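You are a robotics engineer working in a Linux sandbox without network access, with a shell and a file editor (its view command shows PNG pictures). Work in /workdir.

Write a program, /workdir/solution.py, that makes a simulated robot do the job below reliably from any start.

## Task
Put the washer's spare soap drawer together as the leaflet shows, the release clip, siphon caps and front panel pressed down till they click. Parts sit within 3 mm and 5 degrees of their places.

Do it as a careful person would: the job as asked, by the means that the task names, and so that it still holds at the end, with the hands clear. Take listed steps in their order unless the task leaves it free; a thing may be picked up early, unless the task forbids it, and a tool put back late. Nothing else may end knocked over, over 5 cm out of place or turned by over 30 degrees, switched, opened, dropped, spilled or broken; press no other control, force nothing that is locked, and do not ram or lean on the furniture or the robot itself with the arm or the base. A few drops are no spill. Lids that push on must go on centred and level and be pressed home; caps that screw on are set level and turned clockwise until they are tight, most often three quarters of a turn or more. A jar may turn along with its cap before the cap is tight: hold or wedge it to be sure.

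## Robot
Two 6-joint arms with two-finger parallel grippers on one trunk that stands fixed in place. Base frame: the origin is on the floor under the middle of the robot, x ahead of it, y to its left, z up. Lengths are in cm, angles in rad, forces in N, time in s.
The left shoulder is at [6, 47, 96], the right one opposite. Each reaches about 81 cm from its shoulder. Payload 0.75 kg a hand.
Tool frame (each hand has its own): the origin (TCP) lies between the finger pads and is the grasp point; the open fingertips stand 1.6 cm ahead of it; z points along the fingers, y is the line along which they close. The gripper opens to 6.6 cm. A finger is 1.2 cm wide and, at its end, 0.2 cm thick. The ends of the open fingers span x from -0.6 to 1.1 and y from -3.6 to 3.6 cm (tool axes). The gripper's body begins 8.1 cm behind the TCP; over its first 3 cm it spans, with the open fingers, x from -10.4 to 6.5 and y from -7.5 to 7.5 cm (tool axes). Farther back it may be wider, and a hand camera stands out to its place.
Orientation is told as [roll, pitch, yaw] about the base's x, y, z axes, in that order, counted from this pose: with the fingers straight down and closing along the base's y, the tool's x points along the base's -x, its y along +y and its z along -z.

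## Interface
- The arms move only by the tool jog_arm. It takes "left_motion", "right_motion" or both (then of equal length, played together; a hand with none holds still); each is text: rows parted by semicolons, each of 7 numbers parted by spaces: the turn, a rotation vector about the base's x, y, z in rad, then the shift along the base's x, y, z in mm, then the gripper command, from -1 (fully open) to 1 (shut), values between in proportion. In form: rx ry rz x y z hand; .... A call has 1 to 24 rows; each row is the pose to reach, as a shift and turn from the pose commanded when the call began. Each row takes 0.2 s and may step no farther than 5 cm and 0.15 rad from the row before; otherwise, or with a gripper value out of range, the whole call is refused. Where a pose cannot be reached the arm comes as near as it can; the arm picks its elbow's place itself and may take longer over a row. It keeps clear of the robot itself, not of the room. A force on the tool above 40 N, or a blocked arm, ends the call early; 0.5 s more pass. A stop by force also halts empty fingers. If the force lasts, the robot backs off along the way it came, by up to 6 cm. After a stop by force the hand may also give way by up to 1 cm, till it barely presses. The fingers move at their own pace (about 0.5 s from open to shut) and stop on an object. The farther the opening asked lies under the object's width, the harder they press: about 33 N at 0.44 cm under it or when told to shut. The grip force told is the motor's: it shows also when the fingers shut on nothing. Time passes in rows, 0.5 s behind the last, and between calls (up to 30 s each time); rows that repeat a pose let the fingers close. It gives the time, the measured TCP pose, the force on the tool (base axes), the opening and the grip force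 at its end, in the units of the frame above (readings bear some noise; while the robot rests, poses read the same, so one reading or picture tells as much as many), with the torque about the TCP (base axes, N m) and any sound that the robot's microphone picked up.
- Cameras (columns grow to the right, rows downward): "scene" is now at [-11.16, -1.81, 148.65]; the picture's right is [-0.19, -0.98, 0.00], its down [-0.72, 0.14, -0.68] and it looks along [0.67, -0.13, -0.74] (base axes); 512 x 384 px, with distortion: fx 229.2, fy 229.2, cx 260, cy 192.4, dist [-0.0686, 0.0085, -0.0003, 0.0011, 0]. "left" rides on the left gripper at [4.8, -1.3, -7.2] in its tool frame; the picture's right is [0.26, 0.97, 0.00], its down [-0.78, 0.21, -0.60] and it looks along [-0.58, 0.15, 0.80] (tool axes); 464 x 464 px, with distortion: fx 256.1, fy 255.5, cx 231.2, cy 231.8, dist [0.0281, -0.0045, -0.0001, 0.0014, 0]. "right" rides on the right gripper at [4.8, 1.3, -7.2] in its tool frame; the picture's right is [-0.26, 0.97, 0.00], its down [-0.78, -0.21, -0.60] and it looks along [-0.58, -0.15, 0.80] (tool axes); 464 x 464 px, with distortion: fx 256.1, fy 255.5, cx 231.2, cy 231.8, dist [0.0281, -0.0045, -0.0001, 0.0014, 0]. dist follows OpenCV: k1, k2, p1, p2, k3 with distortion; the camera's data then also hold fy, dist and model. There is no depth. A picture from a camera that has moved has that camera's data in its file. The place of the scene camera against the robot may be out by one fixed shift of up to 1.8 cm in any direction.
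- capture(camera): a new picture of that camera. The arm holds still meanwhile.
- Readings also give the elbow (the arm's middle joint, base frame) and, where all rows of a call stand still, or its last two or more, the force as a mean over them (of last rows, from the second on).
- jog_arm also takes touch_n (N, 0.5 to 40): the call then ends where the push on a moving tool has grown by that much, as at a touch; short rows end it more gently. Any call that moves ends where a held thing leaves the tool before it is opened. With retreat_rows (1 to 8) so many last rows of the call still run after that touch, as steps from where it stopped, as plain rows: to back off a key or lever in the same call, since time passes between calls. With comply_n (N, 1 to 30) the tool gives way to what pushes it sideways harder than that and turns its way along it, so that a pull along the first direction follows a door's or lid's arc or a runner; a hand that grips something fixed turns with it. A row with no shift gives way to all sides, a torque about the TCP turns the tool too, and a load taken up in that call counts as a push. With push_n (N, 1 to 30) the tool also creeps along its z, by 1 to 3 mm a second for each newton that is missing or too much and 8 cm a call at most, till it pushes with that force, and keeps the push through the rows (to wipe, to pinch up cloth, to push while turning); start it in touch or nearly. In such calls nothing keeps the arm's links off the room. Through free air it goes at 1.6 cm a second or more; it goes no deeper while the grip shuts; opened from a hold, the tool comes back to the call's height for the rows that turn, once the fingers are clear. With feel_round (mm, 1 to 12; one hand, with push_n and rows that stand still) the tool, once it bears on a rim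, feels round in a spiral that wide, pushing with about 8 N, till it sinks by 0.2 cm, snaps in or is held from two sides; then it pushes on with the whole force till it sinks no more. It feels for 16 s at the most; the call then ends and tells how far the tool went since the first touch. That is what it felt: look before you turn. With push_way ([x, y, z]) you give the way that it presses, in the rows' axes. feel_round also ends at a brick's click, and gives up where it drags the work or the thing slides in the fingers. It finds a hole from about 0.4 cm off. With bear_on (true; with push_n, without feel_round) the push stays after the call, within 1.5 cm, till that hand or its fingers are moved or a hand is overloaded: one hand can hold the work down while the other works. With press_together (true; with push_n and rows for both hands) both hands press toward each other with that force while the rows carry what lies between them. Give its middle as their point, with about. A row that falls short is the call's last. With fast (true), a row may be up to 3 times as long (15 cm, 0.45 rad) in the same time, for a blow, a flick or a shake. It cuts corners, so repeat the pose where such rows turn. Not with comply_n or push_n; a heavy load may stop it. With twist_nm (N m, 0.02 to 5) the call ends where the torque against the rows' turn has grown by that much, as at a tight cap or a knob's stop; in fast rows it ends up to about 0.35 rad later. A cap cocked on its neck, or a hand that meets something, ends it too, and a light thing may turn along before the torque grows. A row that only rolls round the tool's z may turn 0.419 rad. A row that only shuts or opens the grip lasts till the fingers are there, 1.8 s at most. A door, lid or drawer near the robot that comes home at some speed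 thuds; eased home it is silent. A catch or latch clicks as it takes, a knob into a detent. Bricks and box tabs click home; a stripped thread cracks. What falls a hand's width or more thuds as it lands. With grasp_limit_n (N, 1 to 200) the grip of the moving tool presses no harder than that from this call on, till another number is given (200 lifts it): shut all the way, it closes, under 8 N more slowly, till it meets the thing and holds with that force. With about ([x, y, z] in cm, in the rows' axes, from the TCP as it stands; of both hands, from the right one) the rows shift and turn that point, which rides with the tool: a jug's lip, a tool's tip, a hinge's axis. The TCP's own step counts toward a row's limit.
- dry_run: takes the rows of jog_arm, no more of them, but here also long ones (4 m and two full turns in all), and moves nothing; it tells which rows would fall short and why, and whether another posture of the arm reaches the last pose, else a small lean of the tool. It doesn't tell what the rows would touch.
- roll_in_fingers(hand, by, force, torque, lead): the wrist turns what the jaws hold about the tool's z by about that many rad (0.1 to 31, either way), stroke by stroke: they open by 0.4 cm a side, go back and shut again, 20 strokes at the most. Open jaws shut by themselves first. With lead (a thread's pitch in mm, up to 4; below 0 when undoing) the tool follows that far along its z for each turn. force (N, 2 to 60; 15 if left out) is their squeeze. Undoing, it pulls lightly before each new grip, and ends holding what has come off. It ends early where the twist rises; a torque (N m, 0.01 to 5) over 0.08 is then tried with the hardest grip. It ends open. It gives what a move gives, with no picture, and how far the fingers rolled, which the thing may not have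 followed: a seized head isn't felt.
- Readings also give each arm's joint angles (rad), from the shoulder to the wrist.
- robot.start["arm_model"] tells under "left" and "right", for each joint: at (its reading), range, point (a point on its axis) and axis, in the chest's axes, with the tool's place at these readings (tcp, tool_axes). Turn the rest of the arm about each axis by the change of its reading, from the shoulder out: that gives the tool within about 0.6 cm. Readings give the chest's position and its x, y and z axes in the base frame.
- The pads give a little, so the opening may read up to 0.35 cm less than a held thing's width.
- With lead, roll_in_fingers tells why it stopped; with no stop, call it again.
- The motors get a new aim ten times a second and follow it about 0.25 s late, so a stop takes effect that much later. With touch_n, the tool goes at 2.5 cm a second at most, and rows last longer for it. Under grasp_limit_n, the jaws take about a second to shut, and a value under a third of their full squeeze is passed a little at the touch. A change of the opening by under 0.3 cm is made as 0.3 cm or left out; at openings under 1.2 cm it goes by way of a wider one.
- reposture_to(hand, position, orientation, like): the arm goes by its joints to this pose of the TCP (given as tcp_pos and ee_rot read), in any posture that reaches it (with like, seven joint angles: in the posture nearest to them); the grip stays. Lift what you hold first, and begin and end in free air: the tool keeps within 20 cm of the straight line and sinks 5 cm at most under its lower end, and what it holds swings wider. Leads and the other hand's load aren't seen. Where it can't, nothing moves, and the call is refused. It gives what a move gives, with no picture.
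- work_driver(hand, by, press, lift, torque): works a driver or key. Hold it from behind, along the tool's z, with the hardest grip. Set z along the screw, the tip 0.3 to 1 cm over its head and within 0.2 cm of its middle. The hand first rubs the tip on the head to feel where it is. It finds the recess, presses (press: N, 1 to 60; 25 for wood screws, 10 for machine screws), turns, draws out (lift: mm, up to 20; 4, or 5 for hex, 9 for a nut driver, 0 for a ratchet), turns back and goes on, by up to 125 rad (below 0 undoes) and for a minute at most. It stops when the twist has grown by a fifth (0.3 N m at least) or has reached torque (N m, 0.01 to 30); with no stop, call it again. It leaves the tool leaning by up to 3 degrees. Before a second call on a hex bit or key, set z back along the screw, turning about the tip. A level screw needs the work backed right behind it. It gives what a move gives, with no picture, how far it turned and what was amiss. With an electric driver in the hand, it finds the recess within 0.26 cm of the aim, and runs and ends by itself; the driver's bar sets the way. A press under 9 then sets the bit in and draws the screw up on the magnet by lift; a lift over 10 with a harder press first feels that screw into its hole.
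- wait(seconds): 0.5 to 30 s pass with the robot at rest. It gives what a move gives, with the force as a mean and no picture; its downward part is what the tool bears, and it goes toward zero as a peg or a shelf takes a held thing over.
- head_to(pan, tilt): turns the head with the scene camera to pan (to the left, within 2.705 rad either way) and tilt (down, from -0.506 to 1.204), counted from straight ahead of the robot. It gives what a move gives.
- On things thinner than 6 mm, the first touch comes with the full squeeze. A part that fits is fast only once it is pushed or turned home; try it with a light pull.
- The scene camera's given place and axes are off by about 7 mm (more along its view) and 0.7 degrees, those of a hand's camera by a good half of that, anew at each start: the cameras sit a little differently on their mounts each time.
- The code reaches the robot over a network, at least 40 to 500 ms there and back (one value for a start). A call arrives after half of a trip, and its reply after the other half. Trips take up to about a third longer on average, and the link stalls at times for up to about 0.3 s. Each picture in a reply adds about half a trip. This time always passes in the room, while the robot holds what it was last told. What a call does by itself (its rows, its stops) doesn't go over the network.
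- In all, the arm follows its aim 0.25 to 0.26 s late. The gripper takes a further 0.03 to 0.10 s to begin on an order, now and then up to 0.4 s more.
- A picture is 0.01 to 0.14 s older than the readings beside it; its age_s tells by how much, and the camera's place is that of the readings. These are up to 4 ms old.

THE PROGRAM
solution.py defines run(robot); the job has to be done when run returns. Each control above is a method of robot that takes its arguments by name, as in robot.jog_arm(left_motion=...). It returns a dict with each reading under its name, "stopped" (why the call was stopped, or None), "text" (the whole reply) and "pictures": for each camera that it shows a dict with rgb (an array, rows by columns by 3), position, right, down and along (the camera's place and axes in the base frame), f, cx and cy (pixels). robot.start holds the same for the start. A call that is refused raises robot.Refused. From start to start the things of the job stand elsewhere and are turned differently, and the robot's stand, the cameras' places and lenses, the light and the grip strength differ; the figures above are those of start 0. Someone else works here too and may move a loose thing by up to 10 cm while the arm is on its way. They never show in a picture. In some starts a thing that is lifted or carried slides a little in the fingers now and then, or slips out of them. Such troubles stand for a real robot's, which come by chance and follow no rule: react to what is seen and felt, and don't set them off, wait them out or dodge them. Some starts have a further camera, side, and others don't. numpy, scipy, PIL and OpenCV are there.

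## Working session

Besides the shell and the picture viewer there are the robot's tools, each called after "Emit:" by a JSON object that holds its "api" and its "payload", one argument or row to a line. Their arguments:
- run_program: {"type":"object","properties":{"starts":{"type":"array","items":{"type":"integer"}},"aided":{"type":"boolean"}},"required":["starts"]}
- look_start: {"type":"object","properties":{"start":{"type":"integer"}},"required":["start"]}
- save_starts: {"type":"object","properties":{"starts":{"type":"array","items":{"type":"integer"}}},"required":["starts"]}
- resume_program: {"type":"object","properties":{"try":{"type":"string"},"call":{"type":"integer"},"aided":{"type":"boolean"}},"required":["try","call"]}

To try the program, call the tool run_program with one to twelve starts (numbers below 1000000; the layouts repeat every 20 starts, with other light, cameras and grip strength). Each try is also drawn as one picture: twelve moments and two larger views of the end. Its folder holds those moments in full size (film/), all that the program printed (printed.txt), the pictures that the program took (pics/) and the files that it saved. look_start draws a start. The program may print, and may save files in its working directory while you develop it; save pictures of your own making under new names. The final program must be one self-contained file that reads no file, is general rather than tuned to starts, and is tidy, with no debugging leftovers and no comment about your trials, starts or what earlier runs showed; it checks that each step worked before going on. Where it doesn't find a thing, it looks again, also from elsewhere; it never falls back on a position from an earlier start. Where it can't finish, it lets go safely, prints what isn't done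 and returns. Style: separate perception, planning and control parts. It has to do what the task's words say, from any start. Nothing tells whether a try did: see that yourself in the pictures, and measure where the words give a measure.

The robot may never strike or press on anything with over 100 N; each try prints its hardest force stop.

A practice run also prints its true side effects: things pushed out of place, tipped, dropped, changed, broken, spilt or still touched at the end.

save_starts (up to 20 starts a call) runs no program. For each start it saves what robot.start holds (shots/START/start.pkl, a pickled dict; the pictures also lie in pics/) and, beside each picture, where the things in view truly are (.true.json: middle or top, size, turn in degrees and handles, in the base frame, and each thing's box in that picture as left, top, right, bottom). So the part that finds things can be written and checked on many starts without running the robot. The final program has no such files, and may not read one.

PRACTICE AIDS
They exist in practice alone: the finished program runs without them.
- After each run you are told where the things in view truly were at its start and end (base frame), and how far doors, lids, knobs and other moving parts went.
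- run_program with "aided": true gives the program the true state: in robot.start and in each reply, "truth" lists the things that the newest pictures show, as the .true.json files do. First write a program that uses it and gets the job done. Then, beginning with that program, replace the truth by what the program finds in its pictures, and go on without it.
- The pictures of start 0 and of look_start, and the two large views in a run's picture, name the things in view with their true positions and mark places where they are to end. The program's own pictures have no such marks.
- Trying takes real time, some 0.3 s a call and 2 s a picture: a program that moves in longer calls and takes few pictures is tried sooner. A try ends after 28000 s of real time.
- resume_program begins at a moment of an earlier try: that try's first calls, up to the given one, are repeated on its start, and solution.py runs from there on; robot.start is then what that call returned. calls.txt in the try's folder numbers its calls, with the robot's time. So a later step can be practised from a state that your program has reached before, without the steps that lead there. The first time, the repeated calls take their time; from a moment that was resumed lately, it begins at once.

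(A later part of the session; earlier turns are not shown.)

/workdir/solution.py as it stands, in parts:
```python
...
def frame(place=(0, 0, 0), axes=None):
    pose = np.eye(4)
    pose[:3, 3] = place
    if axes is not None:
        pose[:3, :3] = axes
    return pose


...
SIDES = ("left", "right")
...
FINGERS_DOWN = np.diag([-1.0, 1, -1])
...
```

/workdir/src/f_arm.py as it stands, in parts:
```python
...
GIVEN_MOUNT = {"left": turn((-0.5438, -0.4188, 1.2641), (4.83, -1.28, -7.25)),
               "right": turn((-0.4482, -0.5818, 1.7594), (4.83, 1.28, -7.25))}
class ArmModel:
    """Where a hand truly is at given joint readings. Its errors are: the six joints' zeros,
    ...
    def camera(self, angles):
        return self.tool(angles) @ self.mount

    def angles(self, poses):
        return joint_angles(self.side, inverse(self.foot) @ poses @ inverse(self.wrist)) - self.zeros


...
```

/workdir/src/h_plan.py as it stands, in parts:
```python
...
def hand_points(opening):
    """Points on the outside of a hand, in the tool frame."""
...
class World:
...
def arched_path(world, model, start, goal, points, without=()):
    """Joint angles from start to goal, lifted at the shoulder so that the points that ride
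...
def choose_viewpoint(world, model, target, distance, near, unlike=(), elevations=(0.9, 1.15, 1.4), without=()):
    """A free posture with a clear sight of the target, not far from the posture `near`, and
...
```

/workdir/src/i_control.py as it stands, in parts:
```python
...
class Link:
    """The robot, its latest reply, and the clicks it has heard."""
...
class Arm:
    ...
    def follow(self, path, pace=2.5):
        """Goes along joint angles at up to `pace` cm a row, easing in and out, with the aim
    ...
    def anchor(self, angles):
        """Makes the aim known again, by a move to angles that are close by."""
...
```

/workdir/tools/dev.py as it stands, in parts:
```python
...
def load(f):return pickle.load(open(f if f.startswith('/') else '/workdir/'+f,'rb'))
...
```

```bash
cd /workdir; cat src/i_control.py; cat tools/plansim.py tools/dev.py tools/xb.py tools/m.py tools/dump.py tools/crop.py
```

```text
# ======================================================================================
# Control: one arm with soft, sticky joints
# ======================================================================================

SAG = np.array([0, 22, 6, 0, 1, 0]) * 1e-3           # where joints come to rest beyond their aim,
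DRAG = np.array([2, 15, 6, 4, 3, 3]) * 1e-3          # and how far they trail it
STIFFNESS = np.array([150, 280, 260, 40, 115, 20])   # N m per rad
BACK_OFF = np.array([12, -45, -25, 30, 40, 25]) * 1e-3


class Stopped(Exception):
    """A move ended early."""


class Link:
    """The robot, its latest reply, and the clicks it has heard."""

    def __init__(self, robot):
        self.robot, self.reply, self.clicks = robot, robot.start, 0

    def call(self, name, **arguments):
        reply = getattr(self.robot, name)(**arguments)
        self.clicks += "click" in reply["text"]
        if "left_tcp_pos" in reply:
            self.reply = reply
        return reply


class Arm:
    def __init__(self, link, side, model):
        self.link, self.side, self.model = link, side, model
        self.aim = self.angles
        self.adrift = True                  # whether the aim is only roughly known
        self.ways = np.ones(6)              # the way each joint last moved
        self.asked_opening = WIDEST

    @property
    def angles(self):
        return joint_angles(self.side, read_pose(self.side, self.link.reply))

    @property
    def pose(self):
        return self.model.tool(self.angles)

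    @property
    def opening(self):
        return self.link.reply[self.side + "_width"]

    @property
    def force(self):
        return np.array(self.link.reply[self.side + "_ft_force"])

    def play(self, aims):
        """Sends joint aims, one for each row or more where the step is long."""
        grip = np.clip(1 - 2 * self.asked_opening / WIDEST, -1, 1)
        steps = [self.aim]
        for aim in aims:
            length, angle = gap(tool_pose(self.side, steps[-1]), tool_pose(self.side, aim))
            steps += list(np.linspace(steps[-1], aim, 2 + int(max(length / 4, angle / 0.135)))[1:])
        for first in range(1, len(steps), 24):
            origin = tool_pose(self.side, self.aim)
            poses = [tool_pose(self.side, aim) for aim in steps[first:first + 24]]
            rows = [(*turn_of(pose @ inverse(origin)), *(10 * (pose - origin)[:3, 3]), grip) for pose in poses]
            motion = "; ".join(" ".join(f"{value:.5f}" for value in row) for row in rows)
            stopped = self.link.call("jog_arm", **{self.side + "_motion": motion})["stopped"]
            self.aim = steps[first + len(rows) - 1]
            if stopped:
                self.aim, self.adrift = self.angles, True
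                raise Stopped(stopped)

    def follow(self, path, pace=2.5):
        """Goes along joint angles at up to `pace` cm a row, easing in and out, with the aim
        set off so that sag and friction cancel."""
        path = np.array(path)
        poses = [tool_pose(self.side, angles) for angles in path]
        lengths = [np.hypot(*(np.array(gap(a, b)) * (1, 20))) + 1e-6 for a, b in zip(poses, poses[1:])]
        marks = np.r_[0, np.cumsum(lengths)]
        speeds = np.minimum(1, np.arange(1, int(marks[-1] / pace) + 3) / 3)
        speeds = np.r_[np.minimum(speeds, speeds[::-1]), 0.1]
        places = np.cumsum(speeds) / speeds.sum() * marks[-1]
        rows = np.column_stack([np.interp(places, marks, joint) for joint in path.T])
        aims, turned_at = [], path[0]
        for angles in rows:
            moved = angles - turned_at
            self.ways = np.where(np.abs(moved) > 0.003, np.sign(moved), self.ways)
            turned_at = np.where(moved * self.ways > 0, angles, turned_at)
            aims.append(angles - SAG + DRAG * self.ways)
        self.play(aims)

    def slide(self, pose, pace=1.2):
        """Goes in a straight line, as far as the arm reaches."""
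        start = self.pose
        path = self.model.angles(np.array([between(start, pose, share) for share in np.linspace(0, 1, 9)]))
        path = list(itertools.takewhile(lambda angles: np.all(np.abs(angles - path[0]) < 1.5), path))
        self.follow(path + path[-1:], pace)

    def anchor(self, angles):
        """Makes the aim known again, by a move to angles that are close by."""
        aim = angles - SAG
        pose = tool_pose(self.side, aim)
        orientation = Rotation.from_matrix(pose[:3, :3] @ FINGERS_DOWN).as_euler("xyz")
        like = np.insert(aim * mirror(self.side), 2, 0)
        self.link.call("reposture_to", hand=self.side, position=pose[:3, 3].tolist(),
                       orientation=orientation.tolist(), like=like.tolist())
        self.aim, self.adrift = aim, False

    def settle(self, pose, point, tolerance, tries=6):
        """Brings a point that rides on the tool to where it is at this pose. Small steps stick,
        so each try backs all joints off and eases them in again. Returns the miss."""
        goal, target = self.model.angles(pose), carry(pose, point)
        moves = jacobian(self.model.frames(goal), target)[3:5]
        signs = np.array([(a, 1, b, c, d, 1) for a, b, c, d in itertools.product(BOTH, repeat=4) if b > 0 or a > 0])
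        back_off = min(signs * BACK_OFF, key=lambda off: np.linalg.norm(moves @ (off * (1, 0.35, 1, 1, 1, 1))) + 10 * off[2])
        self.ways = -np.sign(back_off)
        aim = goal - SAG + DRAG * self.ways * (1, 1, 0.3, 0.7, 0.5, 0.5)
        for attempt in range(tries):
            self.play([aim + share * back_off for share in (0.6, 1, 1, 0.5, 0.2, 0.07, 0, 0)])
            miss = carry(self.pose, point) - target
            if np.linalg.norm(miss * (1, 1, 0.4)) < tolerance:
                break
            aim = aim - (self.angles - goal) * (0.7 if attempt == 0 else 0.45)
        return miss

    def shift(self, by):
        """Moves the aim by a short way, keeping what it is set off by."""
        angles = self.angles
        step = self.model.angles(shifted(self.model.tool(angles), by)) - angles
        self.play([self.aim + 0.6 * step, self.aim + step])

    def push(self, point, force):
        """Aims so that, where the tool is held up at a point that rides on it, it presses
        straight down there with about this force."""
        angles = self.angles
        frames = self.model.frames(angles)
        torques = -force * jacobian(frames, carry(frames[-1], point))[5] / 100
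        aim = angles - SAG + DRAG * (0, 1, 0, 0, 0, 0) + torques / STIFFNESS
        self.play([(self.aim + aim) / 2, aim, aim])

    def set_opening(self, opening):
        self.asked_opening = opening
        self.play([self.aim])
exec(open('/workdir/tools/dev.py').read())
import time
KEY={'drawer body':'body','detergent gate':'gate','release clip':'clip','softener insert':'softener','bleach insert':'bleach','siphon cap':'siphon','front panel':'panel'}
def true_pose(t,kind):
    R=turn(Z*np.radians(t['yaw']))@turn(X*np.radians(t['tilt'])) if kind is not CAP else turn(Z*np.radians(t['yaw']))@turn(Y*np.radians(t['tilt']))@turn(Z*QUARTER)
    return shifted(kind.laid(R),(*t['centre'][:2],74))
class G:
    def __init__(s,y):s.y=y
    def room(s,p):return np.minimum.reduce([p[...,0]-21,65-p[...,0],p[...,1]-s.y+26,s.y+27-p[...,1]])
def true_world(n):
    D={(t['name'],tuple(t['centre'])):t for f in sorted(glob.glob(f'/workdir/shots/{n}/pics/*.true.json')) for t in json.load(open(f))['things']};T=list(D.values())
    w=World();w.clutter=Shape([(0,1,0,1,0,1)]);w.leaflet=66
    for th in w.things:
        t=[t for t in T if KEY[th.name] in t['name']][0];T.remove(t);th.pose=true_pose(t,th.kind)
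    w.ground=G(w.body.pose[1,3]);return w
if __name__=='__main__':
    M={h:ArmModel(h,GIVEN_MOUNT[h]) for h in SIDES}
    for n in map(int,sys.argv[1:]):
        w=true_world(n);s=''
        for th,seat in zip(w.parts,SEATS):
            t=time.time();ch,c=Transfer(w,M,th,seat).plan()
            s+=f'{seat.name[:4]} {c:.1f}['+' '.join(f'{h.side[0]}{np.degrees(tilt(h.tool)):.0f}' for h in ch)+(f' w{ch[-1].grasp.width} d{ch[-1].drop}' if ch else '')+f'] {time.time()-t:.0f}s; '
            th.pose=w.body.pose@seat.pose;th.seat=seat
        print(n,s,flush=True)
import sys,glob,pickle,json,os
sys.path.insert(0,'/workdir/tools')
exec(''.join(open(f).read() for f in sorted(glob.glob('/workdir/src/*.py'))))
np.set_printoptions(precision=2,suppress=True,linewidth=200)
def load(f):return pickle.load(open(f if f.startswith('/') else '/workdir/'+f,'rb'))
def overlay(view,items,z=2,crop=None,title='',gain=True):
    im=view.rgb[:,:,::-1].copy();im[view.blocked]*=0.7
    if gain:im=np.clip((im/np.percentile(im,99))**0.8*230,0,255)
    im=cv2.resize(im.astype(np.uint8),None,fx=z,fy=z,interpolation=cv2.INTER_CUBIC);allp=[]
    for k,(sh,T) in enumerate(items):
        px=seen_edges(view,sh,T,[o for j,o in enumerate(items) if j!=k])[1];allp.append(px)
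        for u,v in px:cv2.circle(im,(int(((u+.5)*z-.5)*16),int(((v+.5)*z-.5)*16)),12,[(0,0,255),(0,255,255),(255,0,255),(255,255,0)][k%4],-1,cv2.LINE_AA,4)
    if crop:
        c=np.array(crop[1:]) if len(crop)>1 else (allp[0].min(0)+allp[0].max(0))/2 if len(allp[0]) else np.array([232,232])
        im=cv2.getRectSubPix(im,(int(crop[0]*z),)*2,tuple(np.round(c*z)-.5))
    cv2.putText(im,title,(5,16),0,.5,(0,255,255),1);return im
from plot import plot,grid
def gauss_newton(f,x,n,groups,size=6,iters=8,scale=.6,nprior=0):
    "x: n shared params, then blocks; groups: block index of each residual (-1 none)"
    x=np.array(x,float)
    for it in range(iters):
        r=f(x);J=np.zeros((len(r),len(x)));m=np.flatnonzero(groups>=0)
        for j in range(n):
            y=x.copy();y[j]+=1e-5;J[:,j]=(f(y)-r)/1e-5
        for j in range(size):
            y=x.copy();y[n+j::size]+=1e-6;J[m,n+groups[m]*size+j]=((f(y)-r)/1e-6)[m]
        w=1/(1+(r/scale)**2);w[:nprior]=1;H=J.T*w@J+1e-6*np.eye(len(x));x-=np.linalg.solve(H,J.T@(w*r))
    return x,f(x),np.sqrt(np.diag(np.linalg.inv(H)))*.5

import pickle,time
np.set_printoptions(precision=2,suppress=True,linewidth=200)
CAMP={'left':np.array([4.8,-1.3,-7.2]),'right':np.array([4.8,1.3,-7.2])}
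CAMR={'left':np.array([[0.2563,0.9666,0],[-0.7752,0.2056,-0.5973],[-0.5774,0.1531,0.8020]]).T,'right':np.array([[-0.2563,0.9666,0],[-0.7752,-0.2056,-0.5973],[-0.5774,-0.1531,0.8020]]).T}
M0={h:frame(CAMP[h],Rotation.from_matrix(CAMR[h]).as_matrix()) for h in CAMP}
def look_pose(h,T,d,az,el,roll):
    z=np.array([np.cos(az)*np.cos(el),np.sin(az)*np.cos(el),-np.sin(el)]);x=np.array([-np.sin(az),np.cos(az),0])
    return frame(np.array(T)-d*z,np.array([x,np.cross(z,x),z]).T)@turn(Z*roll)@inverse(M0[h])
def okq(q):return np.isfinite(q).all() and q[2]>.55 and -.9<q[1]<1.15 and .25<q[4]<2.05 and abs(q[5])<2.85 and abs(q[3])<2.3 and q[2]<2.6
HP=np.array([[x,y,1.75] for x in(-.6,1.1) for y in(-3.6,3.6)]+[[x,y,z] for x in(-10.4,6.5) for y in(-7.5,7.5) for z in(-8.1,-12)])
def safe(T,z=83):
    P=carry(T,HP);return P[:,2].min()>z and (P[:,0]-.4*(P[:,2]-74)).max()<62
class XB:
    def __init__(s,robot):
        s.r=robot;s.last=robot.start;s.grip={h:-1. for h in SIDES};s.log=[];s.aim={h:s.q(h) for h in SIDES}
    def q(s,h):return joint_angles(h,read_pose(h,s.last))
    def home(s,h):
        T=frame((28,33*(1 if h=='left' else -1),102),FINGERS_DOWN);s.put(h,joint_angles(h,T))
    def put(s,h,q):
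        T=tool_pose(h,q);m=-1 if h=='left' else 1
        s.last=s.r.reposture_to(hand=h,position=list(T[:3,3]),orientation=list(Rotation.from_matrix(T[:3,:3]@FINGERS_DOWN).as_euler('xyz')),like=list(np.insert(q*(m,1,1,m,1,m),2,0)));s.aim[h]=q.copy()
    def rows(s,h,Q,**k):
        for j in range(0,len(Q),24):
            A=tool_pose(h,s.aim[h]);rows=[]
            for q in Q[j:j+24]:
                B=tool_pose(h,q);rows.append(' '.join('%.5f'%v for v in[*turn_of(B@inverse(A)),*(10*(B-A)[:3,3]),s.grip[h]]))
            s.last=o=s.r.jog_arm(**{h+'_motion':'; '.join(rows)},**k);s.aim[h]=q.copy()
            if o['stopped']:print('STOP',o['stopped']);return o
        return o
    def path(s,h,q,q0=None):
        q0=s.aim[h] if q0 is None else q0;n=int(max(2,np.ceil(np.abs(q-q0).sum()/.13),np.ceil(gap(tool_pose(h,q),tool_pose(h,q0))[0]/2.5)))
        return [q0+(q-q0)*i/n for i in range(1,n+1)]
    def go(s,h,q,**k):return s.rows(h,s.path(h,q),**k)
    def snap(s,cam,tag):
        o=s.r.capture(camera=cam)
        s.log.append({'tag':tag,'cam':cam,'pic':o['pictures'][cam],'aim':s.aim[cam].copy(),'read':{k:v for k,v in s.last.items() if k not in('pictures','truth','arm_model')},'truth':o.get('truth')})
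    def save(s):pickle.dump(s.log,open('log.pkl','wb'))
    def truth(s,name):return [t for t in s.r.start['truth']['things'] if name in t['name']] if isinstance(s.r.start['truth'],dict) else [t for t in s.r.start['truth'] if name in t['name']]
import sys,cv2,numpy as np
def montage(files,out,cols,scale=1.0):
    ims=[cv2.imread(f) for f in files]
    ims=[cv2.resize(i,None,fx=scale,fy=scale,interpolation=cv2.INTER_CUBIC if scale>1 else cv2.INTER_AREA) for i in ims]
    h=max(i.shape[0] for i in ims);w=max(i.shape[1] for i in ims)
    rows=(len(ims)+cols-1)//cols
    M=np.zeros((rows*h,cols*w,3),np.uint8)
    for k,i in enumerate(ims):
        M[k//cols*h:k//cols*h+i.shape[0],k%cols*w:k%cols*w+i.shape[1]]=i
    cv2.imwrite(out,M)
if __name__=='__main__':
    montage(sys.argv[4:],sys.argv[1],int(sys.argv[2]),float(sys.argv[3]))
import sys,pickle,cv2,numpy as np
# dump.py log out cols scale idx...
L=pickle.load(open(sys.argv[1],'rb'));out=sys.argv[2];cols=int(sys.argv[3]);sc=float(sys.argv[4]);ims=[]
for i in map(int,sys.argv[5:]):
    im=L[i]['pic']['rgb'][:,:,::-1].astype(np.float32)
    im=np.clip((im/np.percentile(im,99))**0.8*240,0,255).astype(np.uint8)
    im=cv2.resize(im,None,fx=sc,fy=sc,interpolation=cv2.INTER_CUBIC)
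    cv2.putText(im,f"{i} {L[i]['tag']}",(5,18),0,0.6,(0,255,255),1);ims.append(im)
while len(ims)%cols:ims.append(ims[0]*0)
cv2.imwrite(out,np.vstack([np.hstack(ims[i:i+cols]) for i in range(0,len(ims),cols)]))
import sys,pickle,cv2,numpy as np
# crop.py log out cols size zoom idx[:cx:cy]...
L=pickle.load(open(sys.argv[1],'rb'));out=sys.argv[2];cols=int(sys.argv[3]);S=int(sys.argv[4]);sc=float(sys.argv[5]);ims=[]
for a in sys.argv[6:]:
    a=list(map(int,a.split(':')))+[232,232];i,cx,cy=a[:3]
    im=L[i]['pic']['rgb'][:,:,::-1].astype(np.float32)
    im=cv2.getRectSubPix(im,(S,S),(cx-.5,cy-.5))
    im=np.clip((im/np.percentile(im,99))**0.8*240,0,255).astype(np.uint8)
    im=cv2.resize(im,None,fx=sc,fy=sc,interpolation=cv2.INTER_CUBIC)
    cv2.putText(im,f"{i} {L[i]['tag']}",(5,18),0,0.6,(0,255,255),1);ims.append(im)
while len(ims)%cols:ims.append(ims[0]*0)
cv2.imwrite(out,np.vstack([np.hstack(ims[i:i+cols]) for i in range(0,len(ims),cols)]))
```

View /workdir/start0/pics/000_scene.png

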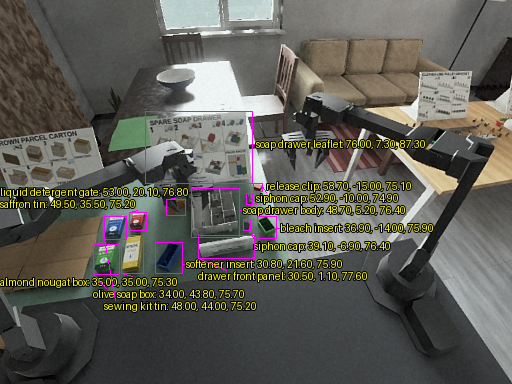

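```bash
cd /workdir; ls runs | tail -5; ls runs/011_start3 | head; head -c 900 runs/011_start3/calls.txt; echo; python3 - <<'E'
import json,glob,pickle
for n in range(20):
    D={(t['name'],tuple(t['centre'])):t for f in sorted(glob.glob(f'/workdir/shots/{n}/pics/*.true.json')) for t in json.load(open(f))['things']}
    s=pickle.load(open(f'shots/{n}/start.pkl','rb'))
    K={'body':'B','gate':'G','clip':'C','softener':'S','bleach':'L','siphon':'c','panel':'P'}
    print(n,[round(v) for v in s['left_tcp_pos']],[round(v) for v in s['right_tcp_pos']],' '.join(f"{K[k]}{t['centre'][0]:.0f},{t['centre'][1]:.0f}" for k in K for t in D.values() if k in t['name']),list(s['pictures']))
E
```

```text
009_start3
009_start7
010_start3
010_start7
011_start3
calls.txt
film
film.png
pics
press.pkl
printed.txt
solution.py
1 1.5 s reposture_to
2 3.9 s reposture_to
3 8.3 s jog_arm
4 9.8 s jog_arm
5 11.4 s jog_arm
6 13.0 s jog_arm
7 14.7 s jog_arm
8 16.4 s jog_arm
9 18.0 s jog_arm
10 19.7 s jog_arm
11 20.9 s jog_arm
12 22.6 s jog_arm
13 24.2 s jog_arm
14 25.9 s jog_arm
15 27.6 s jog_arm
16 32.0 s jog_arm
17 37.5 s jog_arm
18 42.5 s jog_arm
19 44.2 s jog_arm
20 45.9 s jog_arm
21 47.5 s jog_arm
22 49.1 s jog_arm
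23 50.8 s jog_arm
24 52.4 s jog_arm
25 54.1 s jog_arm
26 55.8 s jog_arm
27 56.9 s jog_arm
28 58.5 s jog_arm
29 60.2 s jog_arm
30 61.8 s jog_arm
31 63.5 s jog_arm
32 68.9 s jog_arm
33 74.0 s jog_arm
34 79.4 s jog_arm
35 81.7 s jog_arm
36 83.3 s jog_arm
37 85.0 s jog_arm
38 86.6 s jog_arm
39 88.2 s jog_arm
40 89.9 s jog_arm
41 91.5 s jog_arm
42 93.2 s jog_arm
43 94.8 s jog_arm
44 96.5 s jog_arm
45 98.1 s jog_arm
46 99.8 s jog_arm
47 101.4 s jog_arm
48 102.6 s jog_arm
49 104.2 s jog_arm
50 105.9 s jog_arm
0 [34, 10, 97] [40, -26, 102] B49,5 G53,20 C59,-15 S31,22 L37,-14 c39,-7 c53,-10 P30,1 ['scene', 'right', 'left']
1 [37, 19, 100] [33, -14, 102] B56,12 G40,9 C50,-3 S40,22 L34,-12 c43,-12 c54,-14 P31,3 ['scene', 'right', 'left', 'side']
2 [34, 10, 99] [37, -19, 99] B49,6 G35,-10 C55,-12 S32,23 L27,-1 c46,-10 c59,-7 P34,7 ['scene', 'right', 'left', 'side']
3 [38, 17, 99] [34, -71, 105] B49,7 G59,27 C62,-16 S42,26 L31,18 c53,-5 c46,-17 P32,2 ['scene', 'right', 'left', 'side']
4 [29, 3, 105] [39, -33, 104] B49,-1 G33,13 C59,-23 S48,14 L32,-20 c55,-18 c46,-22 P31,-1 ['scene', 'right', 'left', 'side']
5 [33, 13, 100] [33, -14, 99] B52,7 G57,24 C51,-8 S36,20 L34,-13 c34,-5 c56,-14 P38,2 ['scene', 'right', 'left', 'side']
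6 [31, 16, 107] [26, -12, 108] B49,12 G31,21 C52,-8 S27,-3 L34,-14 c40,-5 c59,-13 P33,5 ['scene', 'right', 'left', 'side']
7 [33, 11, 99] [37, -18, 100] B50,3 G51,22 C62,-12 S32,18 L31,-14 c43,-9 c49,-15 P34,2 ['scene', 'right', 'left']
8 [34, 8, 102] [42, -30, 104] B57,2 G32,14 C60,-15 S54,21 L45,-19 c55,-14 c58,-20 P39,-0 ['scene', 'right', 'left']
9 [34, 9, 99] [38, -18, 98] B51,7 G41,25 C61,-9 S28,11 L30,-9 c44,-10 c46,-14 P35,10 ['scene', 'right', 'left', 'side']
10 [34, 8, 100] [31, -17, 106] B54,-1 G44,22 C59,-15 S44,14 L34,-18 c40,-6 c54,-21 P36,5 ['scene', 'right', 'left', 'side']
11 [35, 6, 98] [40, -32, 99] B54,1 G49,18 C60,-19 S34,20 L32,-21 c55,-19 c47,-18 P35,3 ['scene', 'right', 'left', 'side']
12 [32, 15, 100] [34, -10, 99] B51,12 G50,28 C60,-6 S33,29 L33,-7 c44,-6 c50,-7 P34,8 ['scene', 'right', 'left', 'side']
13 [33, 13, 99] [47, -33, 98] B50,3 G45,21 C57,-12 S25,10 L36,-13 c44,-13 c51,-12 P32,4 ['scene', 'right', 'left', 'side']
14 [35, 3, 100] [41, -26, 100] B48,-0 G61,17 C56,-17 S31,19 L35,-18 c44,-18 c52,-21 P30,-3 ['scene', 'right', 'left', 'side']
15 [40, 31, 98] [28, -8, 107] B50,18 G44,36 C60,4 S27,21 L40,-5 c48,4 c53,2 P34,12 ['scene', 'right', 'left', 'side']
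16 [34, 11, 98] [36, -20, 105] B48,7 G30,27 C52,-8 S40,26 L33,-13 c47,-9 c60,-15 P29,7 ['scene', 'right', 'left', 'side']
17 [29, 3, 105] [45, -31, 102] B53,-5 G54,12 C55,-21 S35,15 L39,-21 c50,-18 c48,-25 P32,-7 ['scene', 'right', 'left', 'side']
18 [34, 10, 101] [35, -23, 106] B57,0 G58,22 C61,-18 S46,21 L39,-10 c46,-12 c47,-17 P35,6 ['scene', 'right', 'left', 'side']
19 [33, 14, 99] [35, -22, 106] B50,7 G48,24 C58,-14 S33,19 L35,-14 c43,-7 c46,-13 P30,1 ['scene', 'right', 'left', 'side']
```

```bash
cd /workdir; cat > tools/rec.py <<'E'


# ---- development only: records every call and reply
import pickle as _pickle, time as _time, traceback as _tb
np.set_printoptions(precision=2, suppress=True, linewidth=200)
class _Rec:
    def __init__(s, robot):
        s._r = robot; s.start = robot.start; s.Refused = robot.Refused; s.log = [("start", {}, robot.start)]
    def __getattr__(s, name):
        def call(**k):
            try:
                o = getattr(s._r, name)(**k)
            except s.Refused as e:
                s.log.append((name, k, str(e))); raise
            s.log.append((name, k, o)); return o
        return call
_run = run
def run(robot):
    r = _Rec(robot); t = _time.process_time()
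    try:
        _run(r)
    except Exception:
        print(_tb.format_exc()[-1500:])
    finally:
        _pickle.dump(r.log, open("rec.pkl", "wb"))
        print("calls", len(r.log), "pics", sum(n == "capture" for n, _, _ in r.log), "cpu %.0f" % (_time.process_time() - t))
E
cat > tools/x4.py <<'E'


def run(robot):
    link=Link(robot);world=World()
    arms={h:Arm(link,h,ArmModel(h,GIVEN_MOUNT[h])) for h in SIDES}
    def travel(arm,goal):
        if arm.adrift:arm.anchor(arm.angles)
        path=arched_path(world,arm.model,arm.angles,goal,hand_points(WIDEST))
        arm.follow(path,3.5)
    def park(arm):
        travel(arm,arm.model.angles(frame((26,36*(1 if arm.side=='left' else -1),103),FINGERS_DOWN)))
    T=robot.start['truth'];T=T['things'] if isinstance(T,dict) else T
    b=np.array([t for t in T if 'body' in t['name']][0]['centre'])
    for arm in arms.values():park(arm)
    for h,s in(('left',1),('right',-1)):
        arm=arms[h];cams=[]
        for k,(p,d) in enumerate([((46,5+4*s,75),32),(b+(-14,14*s,-1),26),(b+(2,15*s,-1),26),(b+(-14,2*s,-1),26),(b,21),(b+(-4,8*s,0),24)]):
            q=choose_viewpoint(world,arm.model,np.array(p,float),d,arm.angles,cams)
            if q is None:print('none',h,k);continue
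            travel(arm,q);cams.append(arm.model.camera(q));link.call('capture',camera=h)
            if k==4:print(1e3*(arm.angles-q))
        park(arm)
E
cat src/*.py tools/x4.py tools/rec.py > solution.py; python3 -c "import ast;ast.parse(open('solution.py').read())"
```

```text
(no output)
```

Emit:
{"api": "run_program", "payload": {
  "starts": [0,1],
  "aided": true
}}

```text
start 0: the program ran to its end; ended at 100 s after 37 calls; force stops 0; side effects: none; picture: runs/012_start0/film.png
truly, at the start (base frame, cm): soap drawer body middle [48.7, 5.2, 76.4], turned -88.0 degrees; softener insert middle [30.8, 21.6, 75.9], turned 63.0 degrees; bleach insert middle [36.9, -14.0, 75.9], turned 108.0 degrees; liquid detergent gate middle [53.0, 20.1, 76.8], turned 124.0 degrees; siphon cap middle [39.1, -6.9, 76.4], turned -20.0 degrees; siphon cap middle [52.9, -10.0, 74.9], turned 0.0 degrees; release clip middle [58.7, -15.0, 75.1], turned -35.0 degrees; drawer front panel middle [30.5, 1.1, 77.6], turned -89.0 degrees; almond nougat box middle [35.0, 35.0, 75.3], turned -88.0 degrees; saffron tin middle [49.5, 35.5, 75.2], turned -95.0 degrees; olive soap box middle [34.0, 43.8, 75.7], turned -88.0 degrees; sewing kit tin middle [48.0, 44.0, 75.2], turned -92.0 degrees; soap drawer leaflet middle [76.0, 7.3, 87.3], turned -92.0 degrees
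truly, at the end (base frame, cm): soap drawer body middle [48.7, 5.2, 76.4], turned -88.0 degrees; softener insert middle [30.8, 21.6, 75.9], turned 63.0 degrees; bleach insert middle [36.9, -14.0, 75.9], turned 108.0 degrees; liquid detergent gate middle [53.0, 20.1, 76.8], turned 124.0 degrees; siphon cap middle [39.1, -6.9, 76.4], turned -20.0 degrees; siphon cap middle [52.9, -10.0, 74.9], turned 0.0 degrees; release clip middle [58.7, -15.0, 75.1], turned -35.0 degrees; drawer front panel middle [30.5, 1.1, 77.6], turned -89.0 degrees; almond nougat box middle [35.0, 35.0, 75.3], turned -88.0 degrees; olive soap box middle [34.0, 43.8, 75.7], turned -88.0 degrees; sewing kit tin middle [48.0, 44.0, 75.2], turned -92.0 degrees; saffron tin middle [49.5, 35.5, 75.2], turned -95.0 degrees; brown parcel carton back bottom flap middle [31.6, 62.5, 75.2], turned to 0.0 degrees (shut 90.0, open 0.0); brown parcel carton back wall middle [41.0, 62.5, 75.2], turned to 178.0 degrees (shut 90.0, open 0.0)
truly, parts that move: brown parcel carton right bottom flap turns from 90 (shut) to 0 (open) degrees: -0 at the start, -0 to -0 on the way, -0 at the end; brown parcel carton back bottom flap turns from 90 (shut) to 0 (open) degrees: 0 at the start, 0 to 0 on the way, 0 at the end; brown parcel carton back wall turns from 90 (shut) to 0 (open) degrees: 178 at the start, 178 to 178 on the way, 178 at the end; brown parcel carton right top flap turns from 90 (shut) to 0 (open) degrees: -0 at the start, -0 to -0 on the way, -0 at the end; brown parcel carton back top flap turns from 90 (shut) to 0 (open) degrees: 0 at the start, 0 to 0 on the way, 0 at the end; brown parcel carton right wall turns from 90 (shut) to 0 (open) degrees: 2 at the start, 2 to 2 on the way, 2 at the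 end
[ 2.19  0.4  -0.54 -6.23  2.68 -0.21]
[-1.81  2.04  0.91  9.18  3.76 -6.14]
calls 38 pics 12 cpu 1

start 1: the program ran to its end; ended at 86 s after 33 calls; force stops 0; side effects: none; picture: runs/012_start1/film.png
truly, at the start (base frame, cm): soap drawer body middle [55.5, 11.8, 76.4], turned 3.0 degrees; softener insert middle [39.9, 22.4, 75.9], turned -43.0 degrees; bleach insert middle [34.4, -12.5, 75.9], turned -84.0 degrees; liquid detergent gate middle [40.5, 8.9, 76.8], turned 106.0 degrees; siphon cap middle [43.0, -11.8, 74.9], turned -105.0 degrees; siphon cap middle [53.6, -14.2, 74.9], turned -100.0 degrees; release clip middle [50.5, -3.2, 75.1], turned 90.0 degrees; drawer front panel middle [31.1, 3.4, 75.2], turned 89.0 degrees; almond nougat box middle [35.0, 35.0, 75.3], turned -88.0 degrees; saffron tin middle [49.5, 35.5, 75.2], turned -95.0 degrees; olive soap box middle [34.0, 43.8, 75.7], turned -88.0 degrees; sewing kit tin middle [48.0, 44.0, 75.2], turned -92.0 degrees; soap drawer leaflet middle [76.4, 6.0, 87.3], turned -90.0 degrees
truly, at the end (base frame, cm): soap drawer body middle [55.5, 11.8, 76.4], turned 3.0 degrees; softener insert middle [39.9, 22.4, 75.9], turned -43.0 degrees; bleach insert middle [34.4, -12.5, 75.9], turned -84.0 degrees; liquid detergent gate middle [40.5, 8.9, 76.8], turned 106.0 degrees; siphon cap middle [43.0, -11.8, 74.9], turned -105.0 degrees; siphon cap middle [53.6, -14.2, 74.9], turned -100.0 degrees; release clip middle [50.5, -3.2, 75.1], turned 90.0 degrees; drawer front panel middle [31.1, 3.4, 75.2], turned 89.0 degrees; almond nougat box middle [35.0, 35.0, 75.3], turned -88.0 degrees; olive soap box middle [34.0, 43.8, 75.7], turned -88.0 degrees; sewing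 kit tin middle [48.0, 44.0, 75.2], turned -92.0 degrees; saffron tin middle [49.5, 35.5, 75.2], turned -95.0 degrees; brown parcel carton back bottom flap middle [31.6, 62.5, 75.2], turned to 0.0 degrees (shut 90.0, open 0.0); brown parcel carton back wall middle [41.0, 62.5, 75.2], turned to 178.0 degrees (shut 90.0, open 0.0)
truly, parts that move: brown parcel carton back bottom flap turns from 90 (shut) to 0 (open) degrees: 0 at the start, 0 to 0 on the way, 0 at the end; brown parcel carton right wall turns from 90 (shut) to 0 (open) degrees: 2 at the start, 2 to 2 on the way, 2 at the end; brown parcel carton back wall turns from 90 (shut) to 0 (open) degrees: 178 at the start, 178 to 178 on the way, 178 at the end; brown parcel carton right top flap turns from 90 (shut) to 0 (open) degrees: -0 at the start, -0 to -0 on the way, -0 at the end; brown parcel carton back top flap turns from 90 (shut) to 0 (open) degrees: 0 at the start, 0 to 0 on the way, 0 at the end
[ 0.26 -1.83  6.66 -7.98 -0.91 -1.4 ]
none right 4
calls 34 pics 11 cpu 1
```

```bash
cd /workdir; ls runs/012_start0/pics | head -5; python3 tools/m.py v/a.png 4 0.8 $(ls runs/012_start0/pics/*.png | grep -v /000_)
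```

```text
000_left.json
000_left.png
000_right.json
000_right.png
000_scene.json
```

View /workdir/v/a.png

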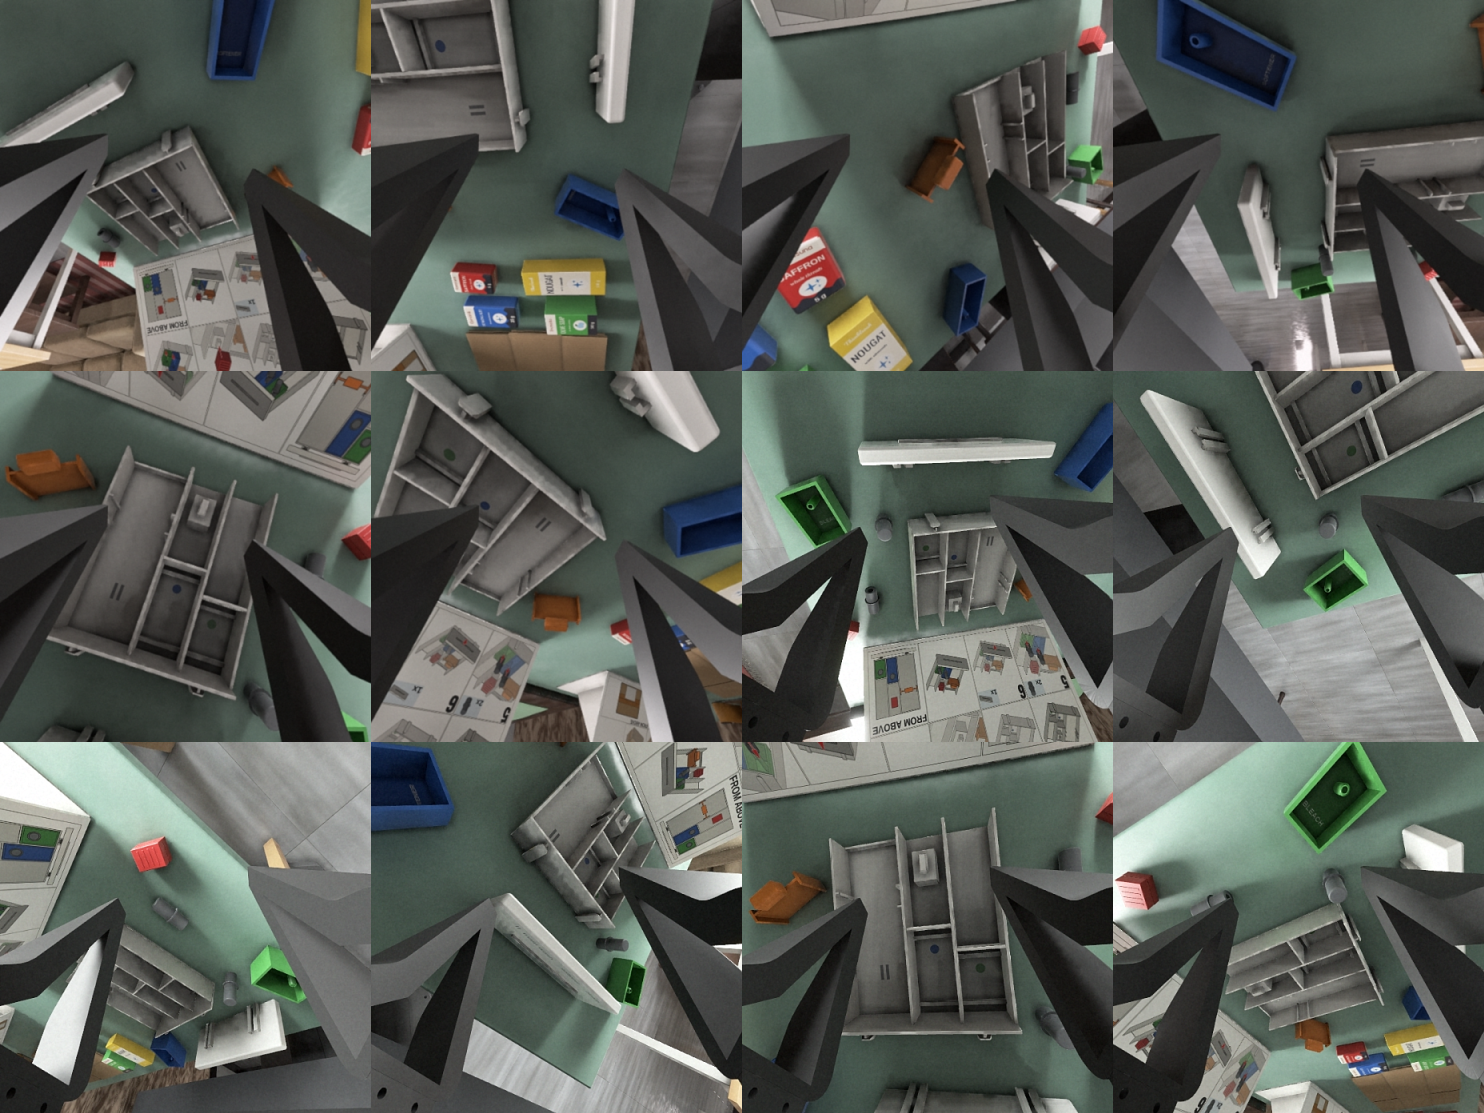

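```bash
cd /workdir; sed -i 's/            if k==4:print(1e3\*(arm.angles-q))//' tools/x4.py; cat src/*.py tools/x4.py tools/rec.py > solution.py
```

```text
(no output)
```

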